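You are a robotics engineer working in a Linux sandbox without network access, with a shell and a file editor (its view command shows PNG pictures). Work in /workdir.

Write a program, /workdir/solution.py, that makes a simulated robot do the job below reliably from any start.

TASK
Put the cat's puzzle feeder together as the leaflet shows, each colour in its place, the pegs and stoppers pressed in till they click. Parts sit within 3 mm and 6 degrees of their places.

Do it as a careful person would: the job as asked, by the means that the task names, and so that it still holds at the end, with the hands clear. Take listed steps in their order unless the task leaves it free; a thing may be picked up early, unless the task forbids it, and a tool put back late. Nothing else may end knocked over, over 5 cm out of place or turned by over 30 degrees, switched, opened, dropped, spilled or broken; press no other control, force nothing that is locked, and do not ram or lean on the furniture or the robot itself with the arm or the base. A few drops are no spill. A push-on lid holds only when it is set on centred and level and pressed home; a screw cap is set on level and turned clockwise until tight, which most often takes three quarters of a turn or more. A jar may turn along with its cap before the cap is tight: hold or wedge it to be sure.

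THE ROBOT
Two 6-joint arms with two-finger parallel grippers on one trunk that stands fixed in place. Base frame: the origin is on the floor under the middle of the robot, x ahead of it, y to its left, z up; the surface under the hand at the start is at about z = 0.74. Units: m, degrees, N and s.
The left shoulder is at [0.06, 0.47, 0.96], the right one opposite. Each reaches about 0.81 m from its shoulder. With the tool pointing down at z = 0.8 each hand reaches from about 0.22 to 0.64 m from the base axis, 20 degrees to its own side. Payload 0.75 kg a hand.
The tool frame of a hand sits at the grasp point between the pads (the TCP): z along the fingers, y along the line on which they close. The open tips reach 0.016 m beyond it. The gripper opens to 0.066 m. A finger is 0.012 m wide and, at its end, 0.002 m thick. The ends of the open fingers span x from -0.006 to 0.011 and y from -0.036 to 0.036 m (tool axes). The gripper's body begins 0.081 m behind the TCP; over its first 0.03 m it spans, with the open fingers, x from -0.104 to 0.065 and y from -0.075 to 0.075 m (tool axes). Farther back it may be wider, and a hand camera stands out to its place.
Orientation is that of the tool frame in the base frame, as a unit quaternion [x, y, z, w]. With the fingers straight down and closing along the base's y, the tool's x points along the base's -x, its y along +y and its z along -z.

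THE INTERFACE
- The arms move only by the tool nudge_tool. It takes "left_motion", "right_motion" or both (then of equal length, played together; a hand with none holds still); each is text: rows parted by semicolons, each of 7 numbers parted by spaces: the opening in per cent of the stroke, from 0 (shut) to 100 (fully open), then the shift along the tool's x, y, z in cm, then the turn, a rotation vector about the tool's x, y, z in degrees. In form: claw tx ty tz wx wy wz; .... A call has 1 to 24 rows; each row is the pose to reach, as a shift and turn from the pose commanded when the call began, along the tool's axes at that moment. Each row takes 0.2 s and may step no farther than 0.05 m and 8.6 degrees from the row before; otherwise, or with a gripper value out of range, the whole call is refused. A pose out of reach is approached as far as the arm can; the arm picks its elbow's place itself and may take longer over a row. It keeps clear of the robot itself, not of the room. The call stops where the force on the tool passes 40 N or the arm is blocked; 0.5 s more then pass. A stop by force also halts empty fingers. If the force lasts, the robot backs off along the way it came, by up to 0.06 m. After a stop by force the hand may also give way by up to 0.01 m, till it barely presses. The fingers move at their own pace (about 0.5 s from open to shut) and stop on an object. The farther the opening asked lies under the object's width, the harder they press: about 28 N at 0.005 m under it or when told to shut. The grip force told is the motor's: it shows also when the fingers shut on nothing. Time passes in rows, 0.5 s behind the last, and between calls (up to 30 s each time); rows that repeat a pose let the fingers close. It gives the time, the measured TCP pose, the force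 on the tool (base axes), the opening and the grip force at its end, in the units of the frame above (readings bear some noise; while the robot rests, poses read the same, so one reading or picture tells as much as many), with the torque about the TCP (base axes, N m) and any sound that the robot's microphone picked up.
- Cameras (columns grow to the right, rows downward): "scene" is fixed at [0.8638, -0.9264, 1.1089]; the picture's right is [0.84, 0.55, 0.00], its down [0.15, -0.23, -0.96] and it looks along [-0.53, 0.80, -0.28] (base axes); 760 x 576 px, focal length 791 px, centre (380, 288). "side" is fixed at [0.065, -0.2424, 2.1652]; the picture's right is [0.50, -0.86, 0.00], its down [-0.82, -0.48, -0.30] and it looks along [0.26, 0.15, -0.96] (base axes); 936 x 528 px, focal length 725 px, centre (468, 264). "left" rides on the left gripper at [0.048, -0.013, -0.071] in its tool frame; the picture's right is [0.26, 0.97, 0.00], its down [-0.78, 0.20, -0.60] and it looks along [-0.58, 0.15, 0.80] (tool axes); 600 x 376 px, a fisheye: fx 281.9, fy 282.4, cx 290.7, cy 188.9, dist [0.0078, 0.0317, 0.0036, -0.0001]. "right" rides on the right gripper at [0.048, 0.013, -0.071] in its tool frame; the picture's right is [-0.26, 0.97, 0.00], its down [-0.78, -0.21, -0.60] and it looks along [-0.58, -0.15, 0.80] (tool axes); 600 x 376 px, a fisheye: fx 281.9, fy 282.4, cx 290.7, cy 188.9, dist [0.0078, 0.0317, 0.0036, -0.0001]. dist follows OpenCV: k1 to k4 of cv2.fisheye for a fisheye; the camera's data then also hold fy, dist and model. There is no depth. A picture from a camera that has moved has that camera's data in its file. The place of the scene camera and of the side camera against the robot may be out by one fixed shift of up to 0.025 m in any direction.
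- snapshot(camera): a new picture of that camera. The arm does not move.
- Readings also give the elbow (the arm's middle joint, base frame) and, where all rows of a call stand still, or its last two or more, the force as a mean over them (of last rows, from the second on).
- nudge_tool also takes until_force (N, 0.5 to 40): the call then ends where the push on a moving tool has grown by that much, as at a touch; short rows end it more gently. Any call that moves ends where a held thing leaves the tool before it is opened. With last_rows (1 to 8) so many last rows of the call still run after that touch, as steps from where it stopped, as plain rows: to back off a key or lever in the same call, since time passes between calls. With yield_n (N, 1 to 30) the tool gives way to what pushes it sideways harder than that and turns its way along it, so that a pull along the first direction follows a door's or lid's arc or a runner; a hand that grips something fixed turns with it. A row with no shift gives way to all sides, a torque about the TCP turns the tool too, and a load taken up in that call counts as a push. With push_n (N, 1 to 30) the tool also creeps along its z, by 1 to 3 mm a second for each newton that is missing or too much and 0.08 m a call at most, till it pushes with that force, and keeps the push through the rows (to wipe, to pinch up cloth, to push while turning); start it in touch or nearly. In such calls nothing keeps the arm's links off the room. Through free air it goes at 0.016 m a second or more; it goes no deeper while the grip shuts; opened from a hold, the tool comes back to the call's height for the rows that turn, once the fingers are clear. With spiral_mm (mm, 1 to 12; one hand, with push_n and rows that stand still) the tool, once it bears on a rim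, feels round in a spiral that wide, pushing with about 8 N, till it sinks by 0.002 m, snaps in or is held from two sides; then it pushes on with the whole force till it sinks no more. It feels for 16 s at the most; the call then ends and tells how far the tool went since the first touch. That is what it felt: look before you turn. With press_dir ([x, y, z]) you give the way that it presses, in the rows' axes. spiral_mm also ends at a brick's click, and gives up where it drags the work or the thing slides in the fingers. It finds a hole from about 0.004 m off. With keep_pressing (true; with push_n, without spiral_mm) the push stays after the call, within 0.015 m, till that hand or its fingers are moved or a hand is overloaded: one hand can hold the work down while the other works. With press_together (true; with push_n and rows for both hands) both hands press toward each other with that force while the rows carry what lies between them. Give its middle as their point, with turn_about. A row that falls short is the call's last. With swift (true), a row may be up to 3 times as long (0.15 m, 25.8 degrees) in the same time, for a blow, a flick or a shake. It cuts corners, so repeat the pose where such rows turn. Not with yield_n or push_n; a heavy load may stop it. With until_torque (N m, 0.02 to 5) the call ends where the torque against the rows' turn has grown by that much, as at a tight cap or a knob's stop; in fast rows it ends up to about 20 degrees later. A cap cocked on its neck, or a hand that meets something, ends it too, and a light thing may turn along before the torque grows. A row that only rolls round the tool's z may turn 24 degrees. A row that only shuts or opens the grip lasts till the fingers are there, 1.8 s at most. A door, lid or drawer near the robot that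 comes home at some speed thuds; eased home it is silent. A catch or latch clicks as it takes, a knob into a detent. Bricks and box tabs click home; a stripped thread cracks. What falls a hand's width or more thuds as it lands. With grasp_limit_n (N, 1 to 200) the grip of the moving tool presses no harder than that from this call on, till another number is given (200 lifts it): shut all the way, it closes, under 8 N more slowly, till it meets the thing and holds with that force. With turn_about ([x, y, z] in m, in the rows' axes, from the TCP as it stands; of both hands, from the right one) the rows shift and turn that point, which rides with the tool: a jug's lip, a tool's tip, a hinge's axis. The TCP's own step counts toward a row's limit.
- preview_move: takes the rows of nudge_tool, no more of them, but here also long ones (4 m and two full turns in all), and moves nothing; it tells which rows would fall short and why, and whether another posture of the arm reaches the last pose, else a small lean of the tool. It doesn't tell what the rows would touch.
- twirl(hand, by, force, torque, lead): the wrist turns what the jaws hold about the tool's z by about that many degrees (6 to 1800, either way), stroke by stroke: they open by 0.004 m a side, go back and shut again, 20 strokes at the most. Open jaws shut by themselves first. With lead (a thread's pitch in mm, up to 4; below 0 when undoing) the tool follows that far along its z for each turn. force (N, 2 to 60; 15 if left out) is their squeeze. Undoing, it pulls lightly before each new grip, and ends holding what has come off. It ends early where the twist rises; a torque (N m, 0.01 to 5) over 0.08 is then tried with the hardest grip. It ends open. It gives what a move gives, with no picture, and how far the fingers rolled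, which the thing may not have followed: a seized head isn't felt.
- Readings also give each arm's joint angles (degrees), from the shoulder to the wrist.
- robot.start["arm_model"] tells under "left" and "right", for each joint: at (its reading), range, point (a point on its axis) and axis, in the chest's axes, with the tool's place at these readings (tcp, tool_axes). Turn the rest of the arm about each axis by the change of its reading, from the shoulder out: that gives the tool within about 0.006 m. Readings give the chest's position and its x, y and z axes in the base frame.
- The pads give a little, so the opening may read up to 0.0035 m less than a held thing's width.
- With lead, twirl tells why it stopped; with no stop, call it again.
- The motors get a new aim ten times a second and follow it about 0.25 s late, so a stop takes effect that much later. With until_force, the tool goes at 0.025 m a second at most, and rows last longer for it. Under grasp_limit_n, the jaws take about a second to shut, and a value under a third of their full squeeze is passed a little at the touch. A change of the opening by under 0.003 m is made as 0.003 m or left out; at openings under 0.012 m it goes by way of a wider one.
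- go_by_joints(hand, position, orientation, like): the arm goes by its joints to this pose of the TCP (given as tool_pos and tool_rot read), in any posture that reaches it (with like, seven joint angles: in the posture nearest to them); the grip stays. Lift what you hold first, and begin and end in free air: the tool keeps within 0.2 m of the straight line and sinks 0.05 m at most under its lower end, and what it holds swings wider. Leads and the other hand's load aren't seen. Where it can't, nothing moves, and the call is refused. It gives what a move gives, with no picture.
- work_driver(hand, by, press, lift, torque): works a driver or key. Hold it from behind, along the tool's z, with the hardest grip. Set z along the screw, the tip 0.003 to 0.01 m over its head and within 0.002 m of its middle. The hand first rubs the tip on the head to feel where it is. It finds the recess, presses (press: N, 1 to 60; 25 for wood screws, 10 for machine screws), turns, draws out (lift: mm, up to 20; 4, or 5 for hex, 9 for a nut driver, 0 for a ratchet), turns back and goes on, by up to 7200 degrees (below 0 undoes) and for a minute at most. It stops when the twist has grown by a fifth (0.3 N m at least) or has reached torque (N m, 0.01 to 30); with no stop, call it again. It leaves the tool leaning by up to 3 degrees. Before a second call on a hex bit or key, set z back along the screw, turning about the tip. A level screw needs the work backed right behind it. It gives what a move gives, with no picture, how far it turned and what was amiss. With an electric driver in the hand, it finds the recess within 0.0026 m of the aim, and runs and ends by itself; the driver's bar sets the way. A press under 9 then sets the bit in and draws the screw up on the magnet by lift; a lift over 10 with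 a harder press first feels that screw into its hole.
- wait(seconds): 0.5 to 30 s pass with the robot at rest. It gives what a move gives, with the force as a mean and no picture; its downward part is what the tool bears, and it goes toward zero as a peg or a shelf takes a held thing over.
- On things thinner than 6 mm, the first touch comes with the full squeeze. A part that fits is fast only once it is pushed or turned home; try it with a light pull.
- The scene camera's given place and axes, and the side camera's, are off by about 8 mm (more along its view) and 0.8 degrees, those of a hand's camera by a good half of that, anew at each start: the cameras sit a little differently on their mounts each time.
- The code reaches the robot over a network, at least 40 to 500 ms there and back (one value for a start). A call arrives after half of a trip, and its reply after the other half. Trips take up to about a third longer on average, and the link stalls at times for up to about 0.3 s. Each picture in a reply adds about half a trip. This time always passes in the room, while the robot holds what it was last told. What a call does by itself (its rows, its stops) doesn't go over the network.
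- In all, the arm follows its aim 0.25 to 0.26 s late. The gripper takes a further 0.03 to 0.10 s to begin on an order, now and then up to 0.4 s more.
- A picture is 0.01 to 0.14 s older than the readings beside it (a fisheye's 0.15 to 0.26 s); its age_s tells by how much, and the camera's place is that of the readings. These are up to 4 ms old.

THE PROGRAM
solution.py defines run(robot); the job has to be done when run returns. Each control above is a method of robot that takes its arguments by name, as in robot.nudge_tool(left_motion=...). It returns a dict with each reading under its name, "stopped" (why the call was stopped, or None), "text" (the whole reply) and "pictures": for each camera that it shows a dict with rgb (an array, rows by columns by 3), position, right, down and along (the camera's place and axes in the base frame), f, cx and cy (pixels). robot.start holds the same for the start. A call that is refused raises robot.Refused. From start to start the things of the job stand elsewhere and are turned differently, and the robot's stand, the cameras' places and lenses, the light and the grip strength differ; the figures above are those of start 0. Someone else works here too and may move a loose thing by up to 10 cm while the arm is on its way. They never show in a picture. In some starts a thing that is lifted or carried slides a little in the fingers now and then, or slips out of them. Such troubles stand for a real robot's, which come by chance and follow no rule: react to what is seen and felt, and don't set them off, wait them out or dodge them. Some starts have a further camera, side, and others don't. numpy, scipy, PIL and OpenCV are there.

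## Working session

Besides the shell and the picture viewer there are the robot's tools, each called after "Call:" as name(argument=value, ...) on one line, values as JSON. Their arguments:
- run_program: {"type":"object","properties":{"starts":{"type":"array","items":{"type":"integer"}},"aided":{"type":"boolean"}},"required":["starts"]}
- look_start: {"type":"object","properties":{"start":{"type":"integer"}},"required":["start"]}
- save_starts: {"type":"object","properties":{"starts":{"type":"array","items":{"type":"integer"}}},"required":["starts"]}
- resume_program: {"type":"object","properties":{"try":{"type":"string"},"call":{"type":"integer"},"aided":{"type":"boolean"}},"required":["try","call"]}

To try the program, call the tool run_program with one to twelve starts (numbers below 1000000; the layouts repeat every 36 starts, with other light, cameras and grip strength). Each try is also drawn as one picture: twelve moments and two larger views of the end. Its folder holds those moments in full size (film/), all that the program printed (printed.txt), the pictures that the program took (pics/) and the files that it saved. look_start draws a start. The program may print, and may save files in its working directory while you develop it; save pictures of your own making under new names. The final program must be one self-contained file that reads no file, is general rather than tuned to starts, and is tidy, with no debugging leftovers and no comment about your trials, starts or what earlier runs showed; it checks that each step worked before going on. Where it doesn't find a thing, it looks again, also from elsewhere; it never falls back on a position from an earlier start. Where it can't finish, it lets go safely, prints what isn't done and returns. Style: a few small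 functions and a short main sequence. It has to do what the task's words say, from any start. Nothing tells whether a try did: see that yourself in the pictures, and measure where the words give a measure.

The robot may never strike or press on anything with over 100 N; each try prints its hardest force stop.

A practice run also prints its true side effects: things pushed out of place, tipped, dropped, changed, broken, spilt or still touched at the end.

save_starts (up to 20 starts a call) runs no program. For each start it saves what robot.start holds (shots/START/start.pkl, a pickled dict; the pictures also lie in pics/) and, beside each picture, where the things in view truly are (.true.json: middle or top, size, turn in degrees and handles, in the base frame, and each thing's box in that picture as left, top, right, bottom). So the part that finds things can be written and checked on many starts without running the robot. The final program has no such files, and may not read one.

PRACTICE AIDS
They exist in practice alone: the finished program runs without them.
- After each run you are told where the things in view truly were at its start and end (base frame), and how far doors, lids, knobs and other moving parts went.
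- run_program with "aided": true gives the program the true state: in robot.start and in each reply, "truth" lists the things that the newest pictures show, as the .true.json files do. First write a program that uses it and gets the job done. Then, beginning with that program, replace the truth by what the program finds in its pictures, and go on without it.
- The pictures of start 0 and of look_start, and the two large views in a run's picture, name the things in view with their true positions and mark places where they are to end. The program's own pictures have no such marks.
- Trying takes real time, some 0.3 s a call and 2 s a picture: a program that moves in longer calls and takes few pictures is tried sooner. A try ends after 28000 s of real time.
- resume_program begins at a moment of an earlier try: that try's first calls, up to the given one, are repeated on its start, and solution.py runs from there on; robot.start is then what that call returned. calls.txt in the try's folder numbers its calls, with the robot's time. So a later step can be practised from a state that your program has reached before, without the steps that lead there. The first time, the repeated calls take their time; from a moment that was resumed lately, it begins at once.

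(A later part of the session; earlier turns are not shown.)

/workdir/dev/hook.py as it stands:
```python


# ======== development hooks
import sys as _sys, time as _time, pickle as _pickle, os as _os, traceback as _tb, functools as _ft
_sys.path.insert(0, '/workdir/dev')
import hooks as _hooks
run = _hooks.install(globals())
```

```bash
cd /workdir; cat src/p8_work.py
```

```text
# ---------------------------------------------------------------- finding

SEARCH_ORDER = [KIT[i] for i in (0, 5, 1, 7, 8, 9, 3, 4, 6, 2)]


def zigzag(us, vs):
    return [(u, v) for i, u in enumerate(us) for v in vs[::(-1) ** i]]


SURVEYS = [(zigzag((-0.13, -0.38), (-0.14, -0.03, 0.08)) + zigzag((0.13, 0.38), (0.08, -0.03, -0.14)), 0.28, 90),
           (zigzag((-0.47, -0.27), (-0.12, 0.12)) + [(0, -0.14), (0, 0.14)] + zigzag((0.27, 0.47), (0.12, -0.12)), 0.22, 45),
           (zigzag((-0.52, -0.34, -0.16), (-0.08, 0.18)) + zigzag((0.16, 0.34, 0.52), (0.18, -0.08)), 0.22, 135)]


def survey(cell, spots, distance, heading=90):
    """Looks at the spots in turn and adds the missing parts that show."""
    for spot in spots:
        view = cell.look_at(np.array([*spot[:2], 0]), distance, heading)
        cell.views += [view] if view else []
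    for view in cell.views:
        cell.rig.register(view, cell.things())
    if not cell.parts:
        cell.find_leaflet()
        for arm in cell.arms:
            cell.balance(arm)
    cell.hints = []
    for kind in filter(cell.lacks, SEARCH_ORDER):
        cell.search(kind, cell.views)
        for view in cell.views:
            view.maps.pop(kind.paint, None)


def hunt(cell, enough):
    """Looks round the place where a part was lost and then, till there is enough, all over and closely at faint finds."""
    if cell.lost_at is not None:
        near, cell.lost_at = cell.lost_at, None
        survey(cell, [near - 0.03 * Y, near + 0.05 * Y], 0.24)
    for spots, distance, heading in SURVEYS:
        if not enough():
            survey(cell, spots, distance, heading)
        if cell.hints and not enough():
            survey(cell, cell.hints[:6], 0.17, 180 - heading)


def offset(kind, A, B):
    """How far apart (m) and how far turned (degrees) two poses of a part are, but for its symmetry."""
    turn = Rotation.from_matrix((inv(A) @ B @ kind.turns)[:, :3, :3]).magnitude().min()
    tilt = np.arccos(min(1, abs(A[:3, 2] @ B[:3, 2]) if len(kind.turns) > len(ROUND) else A[:3, 2] @ B[:3, 2]))
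    return norm(carry(A, kind.shape.middle[None]) - carry(B, kind.shape.middle[None]))[0], (turn if kind.turns is HALF else tilt) / DEG


def within(kind, A, B, far, turned):
    return np.less(offset(kind, A, B), (far, turned)).all()


def laid_flat(cell, kind, T):
    """The pose in which a part would rest squarely on what is under it, if T is near to one."""
    homes = [home for home in cell.homes(kind) if within(kind, home, T, 0.003, 6)]
    ups = np.vstack([Z, -Z, X, -X, Y, -Y] if kind.turns is HALF else [Z, -Z, unit(T[2, :3] * [1, 1, 0])]) @ T[:3, :3].T
    lean, middle = np.cross(ups[ups[:, 2].argmax()], Z), shift(carry(T, kind.shape.middle[None])[0])
    flat = middle @ twist([0, 0, 0, *lean]) @ inv(middle) @ T
    rim = carry(flat, kind.shape.points)
    rise = homes[0][2, 3] - flat[2, 3] if homes else (cell.terrain()(rim) - rim[:, 2]).max()
    return shift(rise * Z) @ flat if norm(lean) < 0.11 and abs(rise) < 0.003 else None


def recheck(cell, part, views):
    """The best fit of a resting part in fresh views, at its pose or at others near it."""
    kind = part.kind
    cell.parts.remove(part)
    masks = [cell.unexplained(view) for view in views]
    best = cell.weigh(kind, part.pose, views, masks, (2, 2, 1, 50, 50, 70), (3.5, 2.5, 1.5))
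    if best.score < 0.75:
        others = [cell.weigh(kind, T, views, masks) for T in cell.guesses(kind, part.centre, views, masks, cell.terrain())]
        best = max([best] + cell.apart(others), key=lambda one: one.score + 0.08 * (one is best))
    flat = laid_flat(cell, kind, best.pose)
    if flat is not None:
        flat = cell.weigh(kind, flat, views, masks, (1, 1, 0.08, 1.5, 1.5, 30), ())
        best = flat if flat.score > best.score - 0.08 else best
    cell.parts.append(part)
    return best


def make_sure(cell, part, view, least=LIKELY):
    """Rechecks a part in this view, else from farther off. One that doesn't show is forgotten."""
    views, best = [view], recheck(cell, part, [view])
    if best.score < LIKELY:
        views = [view for view in (cell.look_at(part.centre, 0.19, heading) for heading in (45, 135)) if view] or views
        best = max(best, recheck(cell, part, views), key=lambda one: one.score)
    if best.score < least:
        forget(cell, part, views)
        raise Trouble(f"the {part.kind.name} isn't where it was")
    part.pose, part.score = best.pose, best.score


def forget(cell, part, views=()):
    cell.parts.remove(part)
    cell.views, cell.lost_at = list(views), part.centre
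    cell.blanks.append(part.centre)


# ---------------------------------------------------------------- handling

def check_hold(cell, arm):
    """Measures how the held part lies in the fingers: near to how it was taken, unless it has plainly slid."""
    if arm.width < 0.002:
        raise Trouble(f"the {arm.held.kind.name} slipped out")
    view = View(cell.watch(arm).picture, arm, False)
    view.pose, planes = arm.mount, faces(FINGER[0]) @ shift(-arm.width / 2 * Y)
    fingers = np.array([planes, planes * [1, -1, 1, 1]]) @ arm.mount
    (arm.grip, near), (slid, wide) = (
        fit_pose(arm.held.kind.shape, arm.first_grip, [view], np.array(sigma) * 1e-3, shift(TIP), lambda _: fingers, blurs=blurs, gap=0.008, trust=trust)
        for sigma, blurs, trust in (((0.7, 0.3, 0.7, 15, 20, 15), (2.5, 1.5), 0.1), ((3, 0.5, 3, 40, 150, 40), (6, 4, 2.5, 1.5), 0.02)))
    if wide.share > near.share + 0.1:
        arm.grip = arm.first_grip = slid


def follow_part(part, before, tool):
    """The tool's pose for a part that turned out to lie a little otherwise; round parts don't turn it about their axis."""
    middle = shift(part.kind.shape.middle)
    step = untwist(inv(before @ middle) @ part.pose @ middle)
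    step[5] *= part.kind.turns is HALF
    return before @ middle @ twist(step) @ inv(before @ middle) @ tool


def close_on(part, leg, tool):
    """Goes in from the stand-off and shuts the fingers. Returns whether they hold the part."""
    arm = leg.arm
    arm.creep(tool @ shift(-0.012 * Z))
    arm.step(tool)
    grip = inv(arm.tool()) @ part.pose
    arm.grip = arm.first_grip = shift(-(grip @ inv(part.pose) @ tool @ shift(TIP))[1, 3] * Y) @ grip
    arm.squeeze(0)
    if abs(arm.width + 0.001 - leg.grasp.width) < (0.007 if leg.grasp.rough else 0.003) and arm.width > 0.002:
        return True
    arm.let_go(leg.opening)
    return False


def take(cell, part, leg):
    arm, before = leg.arm, part.pose
    stand_off = arm.joints(leg.tool @ shift(-BACK * Z))
    cell.use(arm)
    cell.travel(arm, stand_off, leg.opening)
    make_sure(cell, part, cell.watch(arm))
    tool = follow_part(part, before, leg.tool)
    if not within(part.kind, before, part.pose, 0.008, 20) or gaps(tool[None], np.vstack(hand(leg.opening)), cell.obstacles(part)).min() < -0.0045:
        raise Trouble(f"the {part.kind.name} lies otherwise")
    cell.use(arm)
    if norm(arm.tool()[:3, 3] - arm.tool(stand_off)[:3, 3]) > 0.015:
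        cell.travel(arm, stand_off, leg.opening)
        cell.watch(arm)
    if not close_on(part, leg, tool):
        forget(cell, part)
        raise Trouble(f"the fingers missed the {part.kind.name}")
    arm.held, cell.views = part, []
    arm.glide(shift(LIFT * Z) @ arm.tool())
    check_hold(cell, arm)


def pass_on(cell, part, first, second):
    giver, taker, kind = first.arm, second.arm, part.kind
    cell.travel(giver, giver.joints(first.offer))
    check_hold(cell, giver)
    hulls = np.vstack([cell.obstacles(part), giver.hulls()])
    air = Stop(part.pose).rate([taker], kind, [second.grasp], hulls)
    if np.isinf(air.cost).all():
        raise Trouble(f"the {kind.name} can't be passed on")
    second = air.leg(0)
    cell.travel(taker, taker.joints(second.tool @ shift(-BACK * Z)), second.opening)
    view, before = cell.look(taker), part.pose
    part.pose = fit_pose(kind.shape, before, [view], np.array([2, 2, 2, 20, 20, 20]) * 1e-3, shift(part.centre),
                         lambda view: giver.hulls() @ view.pose, blurs=(5, 3.5, 2.5, 1.5), gap=0.008, trust=0.1)[0]
    if not close_on(part, second, follow_part(part, before, second.tool)):
        raise Trouble(f"the other hand missed the {kind.name}")
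    taker.held = part
    giver.let_go(first.opening)
    cell.park(giver)
    check_hold(cell, taker)


class Placing:
    """Brings a held part to the best of the stops that its grip allows."""

    def __init__(self, cell, arm, stops):
        kind, hulls = arm.held.kind, cell.obstacles(arm.held)
        stops = [stop.rate([arm], kind, [Grasp(inv(arm.grip), arm.width + 0.002)], hulls) for stop in stops + last_resorts(cell, arm)]
        self.cell, self.arm, self.stop = cell, arm, min(stops, key=lambda stop: stop.cost.min() + stop.rest)
        if np.isinf(self.stop.cost).all():
            raise Trouble(f"the {kind.name} can't be put down")
        self.leg, depth = self.stop.leg(0), kind.shape.corners @ self.stop.pose[2, :3]
        self.turn, self.foot = inv(self.stop.pose) @ self.leg.tool @ arm.grip, kind.shape.corners[depth < depth.min() + 0.0015].mean(0)
        self.foot = carry(inv(self.turn), self.foot[None])

    def target(self):
        return (self.stop.pose if self.stop.goal is None else self.cell.rig.base @ self.stop.goal) @ self.turn

    def tool(self, height):
        """The tool's pose with the part this high over its place."""
        return shift(height * Z) @ self.target() @ inv(self.arm.grip)

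    def height(self):
        return (carry(self.arm.tool() @ self.arm.grip, self.foot) - carry(self.target(), self.foot))[0, 2]

    def enter(self, feel):
        """Lines the part up and lowers it into its hole, at need by feel. Returns whether it went in."""
        arm, entry = self.arm, self.stop.entry
        arm.creep(self.tool(entry + 0.008))
        check_hold(self.cell, arm)
        arm.creep(self.tool(entry + 0.003))
        arm.step(self.tool(entry - 0.006))
        if feel and self.height() > entry - 0.003:
            arm.seek()
            self.cell.rig.loosen(Rig.BOARD, [0.001, 0.001, 0.005])
        return self.height() < entry - 0.003

    def lower(self):
        arm, kind, entry = self.arm, self.arm.held.kind, self.stop.entry
        self.cell.travel(arm, arm.joints(self.tool(entry + 0.025)))
        check_hold(self.cell, arm)
        if not entry:
            arm.creep(self.tool(0.008))
        elif not any(self.enter(feel) for feel in (False, False, True, True, True)):
            raise Trouble(f"the {kind.name} won't go in")
        arm.step(self.tool(-0.001))
        clicks = kind.clicks and self.stop.goal is not None
        forces = (4, 8, 12, 16) if clicks else (3, 6) if entry and self.height() > 0.002 else ()
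        arm.press(self.tool(0), carry(arm.grip, self.foot)[0], forces)
        self.cell.rig.loosen(Rig.BOARD, [3e-4, 3e-4, 1e-3])


def push_home(cell, part, goal):
    """Presses a part in from above with the shut fingertips."""
    top = (0, part.kind.shape.corners[:, 2].max(), 0)
    pokes = pinches(0, 0, STEEP, top) + pinches(0, 0, STEEP, top, turn=ACROSS)
    stop = Stop(cell.rig.base @ goal).rate(cell.arms, part.kind, pokes, cell.obstacles(part))
    if np.isfinite(stop.cost).any():
        leg = stop.leg(stop.cost.argmin())
        cell.use(leg.arm)
        cell.travel(leg.arm, leg.arm.joints(shift(0.035 * Z) @ leg.tool), 0)
        cell.watch(leg.arm)
        leg.arm.creep(shift(0.012 * Z) @ leg.tool)
        leg.arm.press(leg.tool, TIP, (0, 6, 12, 18, 24))
        part.goal = goal if cell.link.latched else None
        leg.arm.glide(shift(LIFT * Z) @ leg.tool)


def put(cell, arm, stops):
    """Puts the held part at one of the stops and checks it there: by its click, or else by sight."""
    part, kind, link, placing = arm.held, arm.held.kind, cell.link, Placing(cell, arm, stops)
    goal, link.latched = placing.stop.goal, False
    try:
        placing.lower()
    except Trouble:
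        if not link.latched:
            raise
    part.pose, part.goal = placing.target(), goal if link.latched else None
    arm.let_go(placing.leg.opening)
    if goal is not None and link.latched:
        return
    part.goal = None
    make_sure(cell, part, cell.watch(arm), FAINT if placing.stop.entry else LIKELY)
    if goal is not None and kind.clicks and within(kind, part.pose, placing.target(), 0.01, 10):
        push_home(cell, part, goal)
    elif not kind.clicks and within(kind, part.pose, placing.target(), 0.0025, 5):
        part.goal = goal


def recover(cell):
    """After trouble: backs both hands off, finds a moved base again and puts down what is still held."""
    for arm in sorted(cell.arms, key=lambda arm: arm.held is not None):
        hulls, part = cell.obstacles(arm.held), arm.held
        if part and arm.width < 0.002:
            arm.held = None
            forget(cell, part)
        if arm.held and part.centre[2] < 0.13:
            arm.glide(shift(0.025 * Z) @ arm.tool())
        elif not arm.held and gaps(arm.tool()[None], np.vstack(hand(arm.width)), hulls).min() < 0.015:
            arm.let_go(max(arm.opening, arm.width + 0.008))
    if cell.stray:
        cell.find_base()
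    for arm in cell.arms:
        if arm.held:
            check_hold(cell, arm)
            put(cell, arm, chart(cell, arm.held, arm.held.kind.goals[0], arm.held.kind.grasps, cell.obstacles(arm.held))[1:])


def move(cell, part, goal, doubt, aside=False):
    legs, stops = plan(cell, part, goal, doubt, aside)
    take(cell, part, legs[0])
    if legs[1:]:
        pass_on(cell, part, *legs)
    put(cell, legs[-1].arm, stops)


def persist(cell, action, done, tries=12):
    """Repeats an action, with more doubt after each trouble, till it is done. Raises the last trouble if it never is."""
    trouble, troubles = None, 0
    for _ in range(tries):
        try:
            if trouble:
                recover(cell)
            trouble = None
            if not done():
                action(min(0.4 * troubles, 2))
        except Trouble as new:
            trouble, troubles = new, troubles + 1
        if done() and not trouble:
            return
    raise trouble or Trouble("it didn't stay in place")


# ---------------------------------------------------------------- the job

def take_stock(cell):
    persist(cell, lambda _: cell.orient(), lambda: cell.leaflet is not None, 3)
    persist(cell, lambda _: hunt(cell, lambda: not any(map(cell.lacks, KIT))), lambda: cell.parts, 3)


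def clear_the_way(cell):
    """Puts aside the parts that would be out of reach by the time of their step."""
    for part in [part for part in cell.parts if trapped(cell, part)]:
        with suppress(Trouble):
            persist(cell, lambda doubt: move(cell, part, part.kind.goals[0], doubt, True),
                    lambda: part not in cell.parts or not trapped(cell, part), 6)


def fit_part(cell, kind, goal):
    """Brings a part of the kind to the goal, at need by way of other stops."""
    def advance(doubt):
        hunt(cell, lambda: cell.loose(kind))
        if not cell.loose(kind):
            raise Trouble(f"no {kind.name} was found")
        move(cell, choose(cell, cell.loose(kind), goal, doubt), goal, doubt)
    persist(cell, advance, lambda: any(part.goal is goal for part in cell.parts))


def hardest_first(cell, goals):
    shoulders = carry(cell.rig.robot, np.array([[0.06, 0.47, 0.96], [0.06, -0.47, 0.96]]))
    return sorted(goals, key=lambda goal: -norm(shoulders - (cell.rig.base @ goal)[:3, 3]).min())


def clear_hands(cell):
    """Puts down what is still held and takes both hands away."""
    with suppress(Trouble):
        recover(cell)
    for arm in cell.arms:
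        with suppress(Trouble):
            cell.park(arm)


def run(robot):
    cell = Cell(robot)
    try:
        take_stock(cell)
        clear_the_way(cell)
        for kind in KIT:
            for goal in hardest_first(cell, kind.goals):
                fit_part(cell, kind, goal)
    except Trouble as trouble:
        fitted = [part.kind for part in cell.parts if part.goal is not None]
        print(f"Stopped: {trouble}. Not done:", ", ".join(kind.name for kind in KIT if fitted.count(kind) < len(kind.goals)))
    clear_hands(cell)
```

```bash
cd /workdir; cat dev/hooks.py dev/mk.sh dev/tr.sh; ls dev runs
```

```text
"Logging wrappers; patches the globals of solution.py."
import time, pickle, os, traceback, numpy as np, cv2, re
np.set_printoptions(linewidth=200,precision=1,suppress=True)
class Out(BaseException): pass
class Spy:
    def __init__(s,robot): s.r=robot; s.start=robot.start; s.Refused=robot.Refused; s.f=open('log.pkl','wb'); s.n=0; s.last=robot.start; s.on=lambda *a:0; s.put('start',{},robot.start)
    def put(s,m,k,r):
        r=dict(r); r['pictures']={c:{a:b for a,b in p.items() if a!='rgb'} for c,p in r.get('pictures',{}).items()}
        pickle.dump((m,k,r),s.f); s.f.flush()
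    def __getattr__(s,name):
        fn=getattr(s.r,name)
        def call(**k):
            r=fn(**k); s.n+=1; s.last=r; s.put(name,k,r); s.on(name,k,r); return r
        return call
def restore(G,c,path):
    d=pickle.load(open(path,'rb')); K=G['KIT']; c.rig.__dict__.update(d['rig']); c.leaflet=d['leaflet']; c.oriented=True
    c.parts=[G['Part'](K[i],T,None if g is None else K[i].goals[g],s) for i,T,g,s in d['parts']]
    for a,e in zip(c.arms,d['arms']):
        for k in ('mount','gains','opening','order','bias','grip'): setattr(a,k,e[k])
        a.first_grip=a.grip; a.held=None if e['held'] is None else c.parts[e['held']]
    return d
def install(G):
    F=open('trace.txt','w'); S={}; os.makedirs('v',exist_ok=True); inv,carry,untwist,shift=G['inv'],G['carry'],G['untwist'],G['shift']; MM=np.repeat([1e3,57.3],3)
    def log(*a): print('%4d'%S['spy'].n,*a,file=F,flush=True)
    G['log']=log
    def safe(f,*a,**k):
        try: return f(*a,**k)
        except Exception: log('HOOK',traceback.format_exc()[-300:])
    def wrap(owner,name,before=None,after=None):
        old=owner.get(name) if isinstance(owner,dict) else getattr(owner,name,None)
        if old is None: return print('no hook',name)
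        def new(*a,**k):
            t=safe(before,*a,**k) if before else None
            r=old(*a,**k)
            if after: safe(after,r,t,*a,**k)
            return r
        owner.__setitem__(name,new) if isinstance(owner,dict) else setattr(owner,name,new)
    def shot(tag,view,items):
        im=cv2.resize(view.rgb,None,fx=2,fy=2,interpolation=cv2.INTER_CUBIC); cell=S['cell']
        for shape,T,col,gap in [(G['BASE'],cell.rig.base,(0,255,255),.02),(G['MAT'],np.eye(4),(0,255,0),.03)]+[(a,b,(255,0,255),.012) for a,b in items]:
            C=inv(view.pose)@T
            for u in view.project(carry(C,view.outline(shape,C,gap)[0])): cv2.circle(im,tuple(int(x) for x in ((u+.5)*2-.5)*16),14,col,-1,cv2.LINE_AA,4)
        cv2.imwrite('v/%04d_%s.jpg'%(S['spy'].n,tag),im[...,::-1])
    def on(name,k,r):
        if time.time()-S['t']>G.get('LIMIT',3000) or os.path.exists('/tmp/stop') or os.path.exists('stop'): raise Out()
        extra=[l for l in r['text'].split('\n') if not re.match(r'(time_s|left_|right_|chest|left joints allow|right joints allow|stops so far)',l) and l.strip()]
        if extra and name!='snapshot': log('   TEXT',' | '.join(extra)[:300])
    def lean(T): return '%.0f'%(np.degrees(np.arccos(-T[2,2]))*(1 if T[2,0]<0 else -1))
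    def save(tag):
        c=S['cell']; K=G['KIT']
        pickle.dump(dict(n=S['spy'].n,rig=c.rig.__dict__,leaflet=c.leaflet,parts=[(K.index(p.kind),p.pose,None if p.goal is None else [g is p.goal for g in p.kind.goals].index(True),p.score) for p in c.parts],
            readings={k:v for k,v in c.link.readings.items() if k!='pictures'},
            arms=[dict(mount=a.mount,gains=a.gains,opening=a.opening,order=a.order,bias=a.bias,grip=a.grip,q=a.q,width=a.width,held=c.parts.index(a.held) if a.held else None) for a in c.arms]),open('v/%04d_%s.pkl'%(S['spy'].n,tag),'wb'))
    Cell,Arm,Rig,Placing=G['Cell'],G['Arm'],G['Rig'],G['Placing']
    def born(r,t,c,robot):
        S.update(cell=c)
        if G.get('RESUME'): S['spy'].n=restore(G,c,G['RESUME'])['n']
    wrap(Cell,'__init__',after=born)
    def complain(s,t): Exception.__init__(s,t); log('TROUBLE',t); S['T'].append('%d:%s'%(S['spy'].n,str(t)[:28]))
    G['Trouble'].__init__=complain
    wrap(G,'fit',before=lambda *a,**k:0,after=lambda r,*a,**k:S.update(fits=(S.get('fits',[])+[r])[-3:]))
    def looked(v,t,c,a):
        f=S['fits'][-1]; S.update(view=v,reg=f); d=(c.rig.state[18:]-t)*[1e3,1e3,57.3]
        if c.stray or f.share<.6 or abs(d).max()>.7: log('   look',f.hits,f.counts,'STRAY'*c.stray,'base moved',d)
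        if c.stray: shot('stray',v,[])
    wrap(Cell,'look',before=lambda c,a:c.rig.state[18:].copy(),after=looked)
    wrap(Cell,'find_base',before=lambda c:log('find_base'))
    wrap(G,'survey',after=lambda r,t,c,*a:log('survey',len(c.views),' '.join('%s%d'%(p.kind.name[:2],100*p.score) for p in c.parts if p.goal is None),'missing',[k.name for k in G['KIT'] if c.lacks(k)],'hints',len(c.hints)))
    wrap(G,'fit_part',before=lambda c,k,g:(log('=====',k.name,g[:3,3]*1e3),S.update(n0=S['spy'].n))[0],after=lambda r,t,c,k,g:(log('DONE',k.name,S['spy'].n-S['n0']),S['R'].append(k.name[:2])))
    wrap(G,'plan',before=lambda *a:save('plan'),after=lambda r,t,c,p,g,doubt,*a:log('plan',p.kind.name,p.centre*1e3,'up',p.pose[2,:3],' > '.join('%s%s w%.0f o%.0f lean %s c%.1f'%(l.arm.name,'*'*l.grasp.rough,l.grasp.width*1e3,l.opening*1e3,lean(l.tool),l.grasp.cost) for l in r[0]),'doubt %.1f'%doubt,a))
    wrap(G,'recheck',before=lambda c,p,v:p.pose,after=lambda b,T,c,p,views:(log('  recheck %.2f'%b.score,np.array(G['offset'](p.kind,T,b.pose))*[1e3,1]),shot('check',views[-1],[(p.kind.shape,b.pose)])))
    wrap(G,'close_on',after=lambda r,t,p,l,tool:r and log('  closed w%.1f'%(l.arm.width*1e3),'miss',untwist(inv(tool)@l.arm.tool())*MM))
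    wrap(Arm,'let_go',before=lambda a,o:(S.pop('ins',0),log('  let_go w%.1f'%(a.width*1e3))))
    def grip(r,old,c,a):
        at=shift(G['TIP']); f,w=S['fits'][-2:]; v=S['view']
        log('  grip %d/%d w%.1f'%(f.hits.sum(),f.counts.sum(),a.width*1e3),untwist(inv(at)@a.grip@inv(old)@at)*MM,'slid %.2f reg %d/%d'%(w.share-f.share,S['reg'].hits.sum(),S['reg'].counts.sum())); shot('grip',v,[(a.held.kind.shape,v.pose@inv(a.mount)@a.grip)])
    wrap(G,'check_hold',before=lambda c,a:a.grip,after=grip)
    wrap(Placing,'__init__',after=lambda r,t,p,c,a,stops:(S.update(ins=p),log('  place','GOAL' if p.stop.goal is not None else 'rack' if p.stop.entry else 'last' if p.stop.rest>150 else 'spot',p.target()[:3,3]*1e3,'cost %.1f rest %.1f lean %s q'%(p.stop.cost.min(),p.stop.rest,lean(p.tool(0))),(a.joints(p.tool(0))*57.3).round())))
    def sent(r,t,a,*x,**k):
        p=S.get('ins')
        if p and p.arm is a and a.held:
            d=(carry(a.tool()@a.grip,p.foot)-carry(p.target(),p.foot))[0]-[0,0,p.stop.entry]
            log('     at',d*1e3,untwist(a.tool()@inv(p.tool(0)))[3:]*57.3,'F',np.array(S['spy'].last[a.name+'_contact_force']).round())
    wrap(Arm,'go',after=sent)
    wrap(Arm,'seek',before=lambda a:log('   seek'))
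    wrap(G,'push_home',before=lambda *a:log('  push_home'))
    wrap(G,'recover',before=lambda *a:(S.pop('ins',0),log('  recover')))
    oldfp=G['fit_pose']
    def fit_pose(shape,T,views,*a,**k):
        r=oldfp(shape,T,views,*a,**k)
        if k.get('trust')==0.1 and k.get('blurs')[0]==5: safe(lambda:(log('  passed %d/%d'%(r[1].hits.sum(),r[1].counts.sum()),r[1].x*MM),shot('pass',views[0],[(shape,r[0])])))
        return r
    G['fit_pose']=fit_pose
    def routed(path,t,c,a,start,end):
        sp=np.vstack(G['hand'](a.width)); h=np.vstack([c.obstacles(a.held),c.other(a).hulls()])
        if a.held: sp=np.vstack([sp,np.c_[carry(a.grip,a.held.kind.shape.samples),np.zeros(40)]])
        P=[start]+path; Q=np.vstack([np.linspace(u,v,6) for u,v in zip(P,P[1:])]); g=G['gaps'](a.tool(Q),sp,h).min(1)
        if g.min()<.004: log('   ROUTE gap %.1f at %d/%d ends %.1f %.1f'%(g.min()*1e3,g.argmin(),len(g),g[0]*1e3,g[-1]*1e3))
    wrap(Cell,'route',after=routed)
    real=G['run']
    def run(robot):
        S.update(spy=Spy(robot),T=[],R=[],t=time.time()); S['spy'].on=on; t=time.time()
        try: real(S['spy'])
        except Out: print('OUT')
        except Exception: log(traceback.format_exc()); print('CRASH',traceback.format_exc()[-300:])
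        safe(save,'end'); line=' '.join(S['R'])+' | calls %d troubles %d real %.0f cpu %.0f'%(S['spy'].n,len(S['T']),time.time()-t,time.process_time()); print(line); log('END',line)
    return run
cd /workdir; cat src/p*.py > dev/core.py
[ "$1" = sol ] && cat dev/core.py $2 dev/hook.py > solution.py
true
# tr.sh RUN from to : compact trace
awk -v a=$2 -v b=$3 '$1>=a && $1<=b' /workdir/runs/$1/trace.txt | sed -E 's/ +/ /g; s/\[ /[/g; s/\. / /g; s/\.\]/]/g; s/-0 /0 /g' | cut -c1-${4:-130}
dev:
D.pkl
D2.pkl
__pycache__
ba.py
cal.pkl
core.py
det.sh
dry.py
exp1.py
fake.py
hook.py
hooks.py
ins.py
kin.py
mk.sh
pl.sh
probe6.py
probe7.py
probe8.py
probe9.py
rp.py
s1.py
s2.py
s3.py
s4.py
s5.py
s6.py
s7.py
s8.py
s9.py
sheet.py
show.py
spy.py
t1.py
t2.py
t3.py
t4.py
t5.py
t6.py
t7.py
t8.py
t9.py
tools.py
tr.sh
u1.py
u2.py
u3.py
u4.py
u5.py
u6.py
u7.py
u8.py
u9.py
v1.py
v2.py
v3.py
vis.py
w1.py
w2.py
w3.py
w4.py
w5.py
w6.py
w7.py
w8.py
x1.py
x2.py
x3.py
x4.py
x5.py
x6.py
x7.py
y1.py
y2.py
y3.py
y4.py

runs:
003_start0
004_start0
004_start16
004_start24
004_start3
005_start17
005_start24
005_start25
005_start3
005_start33
005_start8
006_start36
006_start37
006_start39
006_start41
006_start51
006_start52
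006_start56
006_start58
006_start60
006_start64
006_start66
006_start71
007_start100
007_start72
007_start73
007_start75
007_start80
007_start96
008_start72
008_start80
009_start72
009_start75
010_start72
011_start72
012_start72
013_start108
013_start111
013_start144
013_start147
013_start72
013_start75
014_start180
014_start181
014_start183
014_start185
014_start188
014_start196
014_start204
014_start208
```

```bash
cd /workdir/dev; cat rp.py; echo ------; cat y2.py; echo ------; cat y3.py; echo -----; cat ins.py; echo ----; cat show.py; ls /tmp/*.pkl; cat hook.py
```

```text
"Helpers to revisit a logged run."
from tools import *
import pickle, hooks, core
class Dead:
    def __init__(s,start): s.start=start
class Run:
    def __init__(s,name):
        s.dir=glob.glob('/workdir/runs/'+name)[0]; s.L=load(s.dir+'/log.pkl'); s.saves=sorted(glob.glob(s.dir+'/v/*.pkl'))
        s.snaps=[n for n,(m,k,r) in enumerate(s.L) if m=='snapshot']; s.files=sorted(f for f in glob.glob(s.dir+'/pics/*.png') if not f.split('/')[-1].startswith('000'))
        s.files.sort(key=lambda f:int(f.split('/')[-1].split('_')[0]))
    def picture(s,n):
        m,k,r=s.L[n]; p=dict(r['pictures'][k['camera']]); f=s.files[s.snaps.index(n)]; assert k['camera'] in f; p['rgb']=cv2.imread(f)[...,::-1].copy(); return p
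    def readings(s,n):
        r={}
        for m,k,x in s.L[max(0,n-6):n+1]: r.update(x)
        return r
    def cell(s,n,after=False):
        F=[f for f in s.saves if int(f.split('/')[-1][:4])<=n] or s.saves[:1]
        c=Cell(Dead(s.L[0][2])); hooks.restore(core.__dict__,c,s.saves[min(len(F),len(s.saves)-1)] if after else F[-1]); c.link.readings=s.readings(n); return c
    def view(s,c,n):
        c.link.readings=s.readings(n); arm=[a for a in c.arms if a.name==s.L[n][1]['camera']][0]; return View(s.picture(n),arm)
------
"Registers each snapshot on its own; saves camera poses with covariance."
from rp import *
for name,last in [a.split(':') for a in sys.argv[1:]]:
    R=Run(name); out=[]; c0=R.cell(0); base=c0.rig.base
    for n in R.snaps:
        if n>int(last): break
        c=R.cell(n); c.rig.state,c.rig.robot=c0.rig.state,c0.rig.robot; v=R.view(c,n); bl=np.vstack([c.things(),c.other(v.arm).hulls()])
        cam=v.pose; about=cam
        tg=[(v,MAT,np.vstack([bl,BASE.bounds(base)])@cam),(v,BASE,bl@cam)]
        def frames(x):
            C=inv(cam@twist(x)); return np.stack([C,C@base],1)
        f=fit(frames,tg,np.diag(np.square([.004]*3+[.012]*3)),(7,5,3.5,2.5,1.5),gap=.016)
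        r=R.readings(n); prev=[i for i in range(n) if R.L[i][0]!='snapshot' and v.arm.name in str(R.L[i][1])]
        out.append(dict(n=n,side=v.arm.side,q=v.q,cam=cam@twist(f.x),cov=f.spread,hits=f.hits,counts=f.counts,mount=v.arm.mount,width=v.arm.width,x=f.x,F=r[v.arm.name+'_contact_force']))
    pickle.dump((out,c0.rig.state,c0.rig.robot),open(f'/tmp/reg_{name}.pkl','wb')); print(name,len(out),flush=True)
------
"Fits arm error models to the registered views."
from tools import *
import pickle
from scipy.optimize import least_squares
def chain(side,q):
    q=np.moveaxis(q,-1,0); A=shift([0.06,0.47*side,0.96])@spin(2,-side*q[0]); B=A@spin(1,q[1]); C=B@shift(UPPER_ARM)@spin(1,q[2]); D=C@shift(FOREARM*Z)@spin(2,-side*q[3]); E=D@spin(1,q[4]); F=E@spin(2,-side*q[5])
    return [A,B,C,D,E,F],[-side*Z,Y,Y,-side*Z,Y,-side*Z]
def torques(side,q,m=(0.8,0.75,0.85),com=(0.0,0,0.1)):
    fr,ax=chain(side,q); P=[(1,carry(fr[1],0.6*UPPER_ARM[None])[:,0],m[0]),(2,carry(fr[2],np.array([[0,0,.17]]))[:,0],m[1]),(5,carry(fr[5],np.array([com]))[:,0],m[2])]
    return np.stack([sum((np.cross(p-fr[j][:,:3,3],-9.81*w*Z)*(fr[j][:,:3,:3]@ax[j])).sum(-1) for k,p,w in P if k>=j) for j in range(6)],-1)
def data(name,side):
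    out,state,robot=pickle.load(open(f'/tmp/reg_{name}.pkl','rb'))
    D=[d for d in out if d['side']==side and d['hits'].sum()>120 and d['hits'].sum()>.85*d['counts'].sum()]
    keep=[]
    for d in D:
        if not keep or abs(d['q']-keep[-1]['q']).max()>4*DEG: keep.append(d)
    return keep,state[Rig.ARM[side]],robot
def predict(p,model,side,q,robot,mount):
    dq=p[:6]+0*q; k=9; M=mount; tau=torques(side,q); pre=np.eye(4)
    if 'flex' in model: dq=dq+tau*np.r_[0,p[k:k+4],0]*.01; k+=4
    if 'lash' in model: dq=dq+np.tanh(tau/.03)*np.r_[0,0,0,p[k],p[k+1],0]*.01; k+=2
    if 'scale' in model: dq=dq+(q-q.mean(0))*p[k:k+6]*.1; k+=6
    if 'tilt' in model: pre=shift([0.06,.47*side,.96])@twist([0,0,0,p[k],p[k+1],0])@shift([-0.06,-.47*side,-.96]); k+=2
    if 'mount' in model: M=twist(p[k:k+6])@M; k+=6
    return robot@shift(p[6:9])@pre@links(side,q+dq)[1]@M
SIZE=dict(flex=4,lash=2,scale=6,tilt=2,mount=6)
def solve(D,s0,robot,side,model):
    q=np.array([d['q'] for d in D]); cam=np.array([d['cam'] for d in D]); W=np.array([np.linalg.cholesky(np.linalg.inv(4*d['cov']+np.diag(np.square([3e-4]*3+[1e-3]*3)))).T for d in D])
    res=lambda p:untwist(inv(cam)@predict(p,model,side,q,robot,D[0]['mount']))
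    p0=np.r_[s0,np.zeros(sum(SIZE[m] for m in model))]
    r=least_squares(lambda p:np.r_[np.einsum('nij,nj->ni',W,res(p)).ravel(),(p-p0)*.5],p0,loss='soft_l1',x_scale=.01)
    tip=(carry(cam@inv(D[0]['mount']),TIP[None])-carry(predict(r.x,model,side,q,robot,D[0]['mount'])@inv(D[0]['mount']),TIP[None]))[:,0]
    return r.x,np.sqrt(np.mean(r.fun**2)),tip,res(r.x)
if __name__=='__main__':
  for f in sorted(glob.glob('/tmp/reg_*.pkl')):
    name=f[9:-4]
    for side in (1,-1):
        D,s0,robot=data(name,side)
        if len(D)<14: continue
        line=f'{name[9:]} {side:2d} n{len(D):3d}'
        for model in ([],['flex'],['flex','lash'],['flex','mount'],['flex','tilt'],['flex','scale'],['flex','lash','mount','tilt']):
            p,chi,tip,_=solve(D,s0,robot,side,model); line+=' | %.2f %.1f/%.1f'%(chi,1e3*np.median(norm(tip)),1e3*np.percentile(norm(tip),90))
            if model==['flex','lash']: keep=p
        print(line,keep[9:])
-----
"Lists the heights of each insertion."
import re,sys,glob
for f in sorted(sum((glob.glob(f'/workdir/runs/{a}/trace.txt') for a in sys.argv[2:]),[])):
    kind=None; line=None
    for l in open(f):
        if l[5:10]=='plan ': kind=re.match(r'plan (.*?) \[',l[5:]).group(1); w=re.findall(r' w(\d+).*? c([\d.]+)',l)[-1]
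        m=re.search(r'place (GOAL|rack).*lean (-?\d+)',l)
        if m: line=f'{f.split("start")[1][:-10]}@{l[:4].strip()} {kind[:4]} {m.group(1)[0]} w{w[0]} c{w[1]} l{m.group(2)}:'; prev=9
        elif line and ' at [' in l:
            x,y,z=map(float,re.search(r'at \[(.*?)\]',l).group(1).split())
            if z<prev-.0 and z<0.3 or prev<.3 and z<.3: line+=' %.1f'%z+('(%.0f)'%(x*x+y*y)**.5 if x*x+y*y>6 else '')
            elif prev<.3: line+=' /'
            prev=z
        elif line and 'seek' in l: line+=' S'
        elif line and 'snap' in l: line+=' !'
        elif line and ('let_go' in l or 'TROUBLE' in l):
            if re.match(sys.argv[1],kind): print(line+(' T' if 'TROUBLE' in l else ''))
            line=None
----
"show.py run cols crop n... : sheet of the hook's pictures (first at or after call n); crop f=full, c=centre"
import sys,glob,cv2,numpy as np
from sheet import sheet
run,cols,crop=sys.argv[1],int(sys.argv[2]),sys.argv[3]; ims=[]; lab=[]
for a in sys.argv[4:]:
    if ':' in a: run,a=a.split(':')
    F=sorted(glob.glob(glob.glob(f'/workdir/runs/{run}')[0]+'/v/*.jpg')); f=[f for f in F if int(f.split('/')[-1][:4])>=int(a)][0]
    im=cv2.imread(f)[...,::-1]; lab.append(f.split('/')[-1][:-4])
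    ims.append(cv2.resize(im,(600,376),interpolation=cv2.INTER_AREA) if crop=='f' else im[90:690,330:830] if crop=='c' else cv2.resize(im[90:690,330:830],None,fx=.6,fy=.6,interpolation=cv2.INTER_AREA))
sheet(ims,'/workdir/pics/a.png',cols,labels=lab)
/tmp/A.pkl
/tmp/cell_006_start36.pkl
/tmp/cell_006_start37.pkl
/tmp/cell_006_start39.pkl
/tmp/cell_006_start41.pkl
/tmp/cell_006_start51.pkl
/tmp/cell_006_start52.pkl
/tmp/cell_006_start56.pkl
/tmp/cell_006_start58.pkl
/tmp/cell_006_start60.pkl
/tmp/cell_006_start64.pkl
/tmp/cell_006_start66.pkl
/tmp/cell_006_start71.pkl
/tmp/cell_007_start100.pkl
/tmp/cell_007_start72.pkl
/tmp/cell_007_start73.pkl
/tmp/cell_007_start75.pkl
/tmp/cell_007_start80.pkl
/tmp/cell_007_start96.pkl
/tmp/miss_006_start36.pkl
/tmp/miss_006_start64.pkl
/tmp/parts_006_start36.pkl
/tmp/parts_006_start37.pkl
/tmp/parts_006_start39.pkl
/tmp/parts_006_start41.pkl
/tmp/parts_006_start51.pkl
/tmp/parts_006_start52.pkl
/tmp/parts_006_start56.pkl
/tmp/parts_006_start58.pkl
/tmp/parts_006_start60.pkl
/tmp/parts_006_start64.pkl
/tmp/parts_006_start66.pkl
/tmp/parts_006_start71.pkl
/tmp/parts_007_start100.pkl
/tmp/parts_007_start72.pkl
/tmp/parts_007_start73.pkl
/tmp/parts_007_start75.pkl
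/tmp/parts_007_start80.pkl
/tmp/parts_007_start96.pkl
/tmp/reg_014_start180.pkl
/tmp/reg_014_start181.pkl
/tmp/reg_014_start185.pkl
/tmp/reg_014_start188.pkl
/tmp/reg_014_start196.pkl
/tmp/reg_014_start204.pkl
/tmp/reg_014_start208.pkl


# ======== development hooks
import sys as _sys, time as _time, pickle as _pickle, os as _os, traceback as _tb, functools as _ft
_sys.path.insert(0, '/workdir/dev')
import hooks as _hooks
run = _hooks.install(globals())
```

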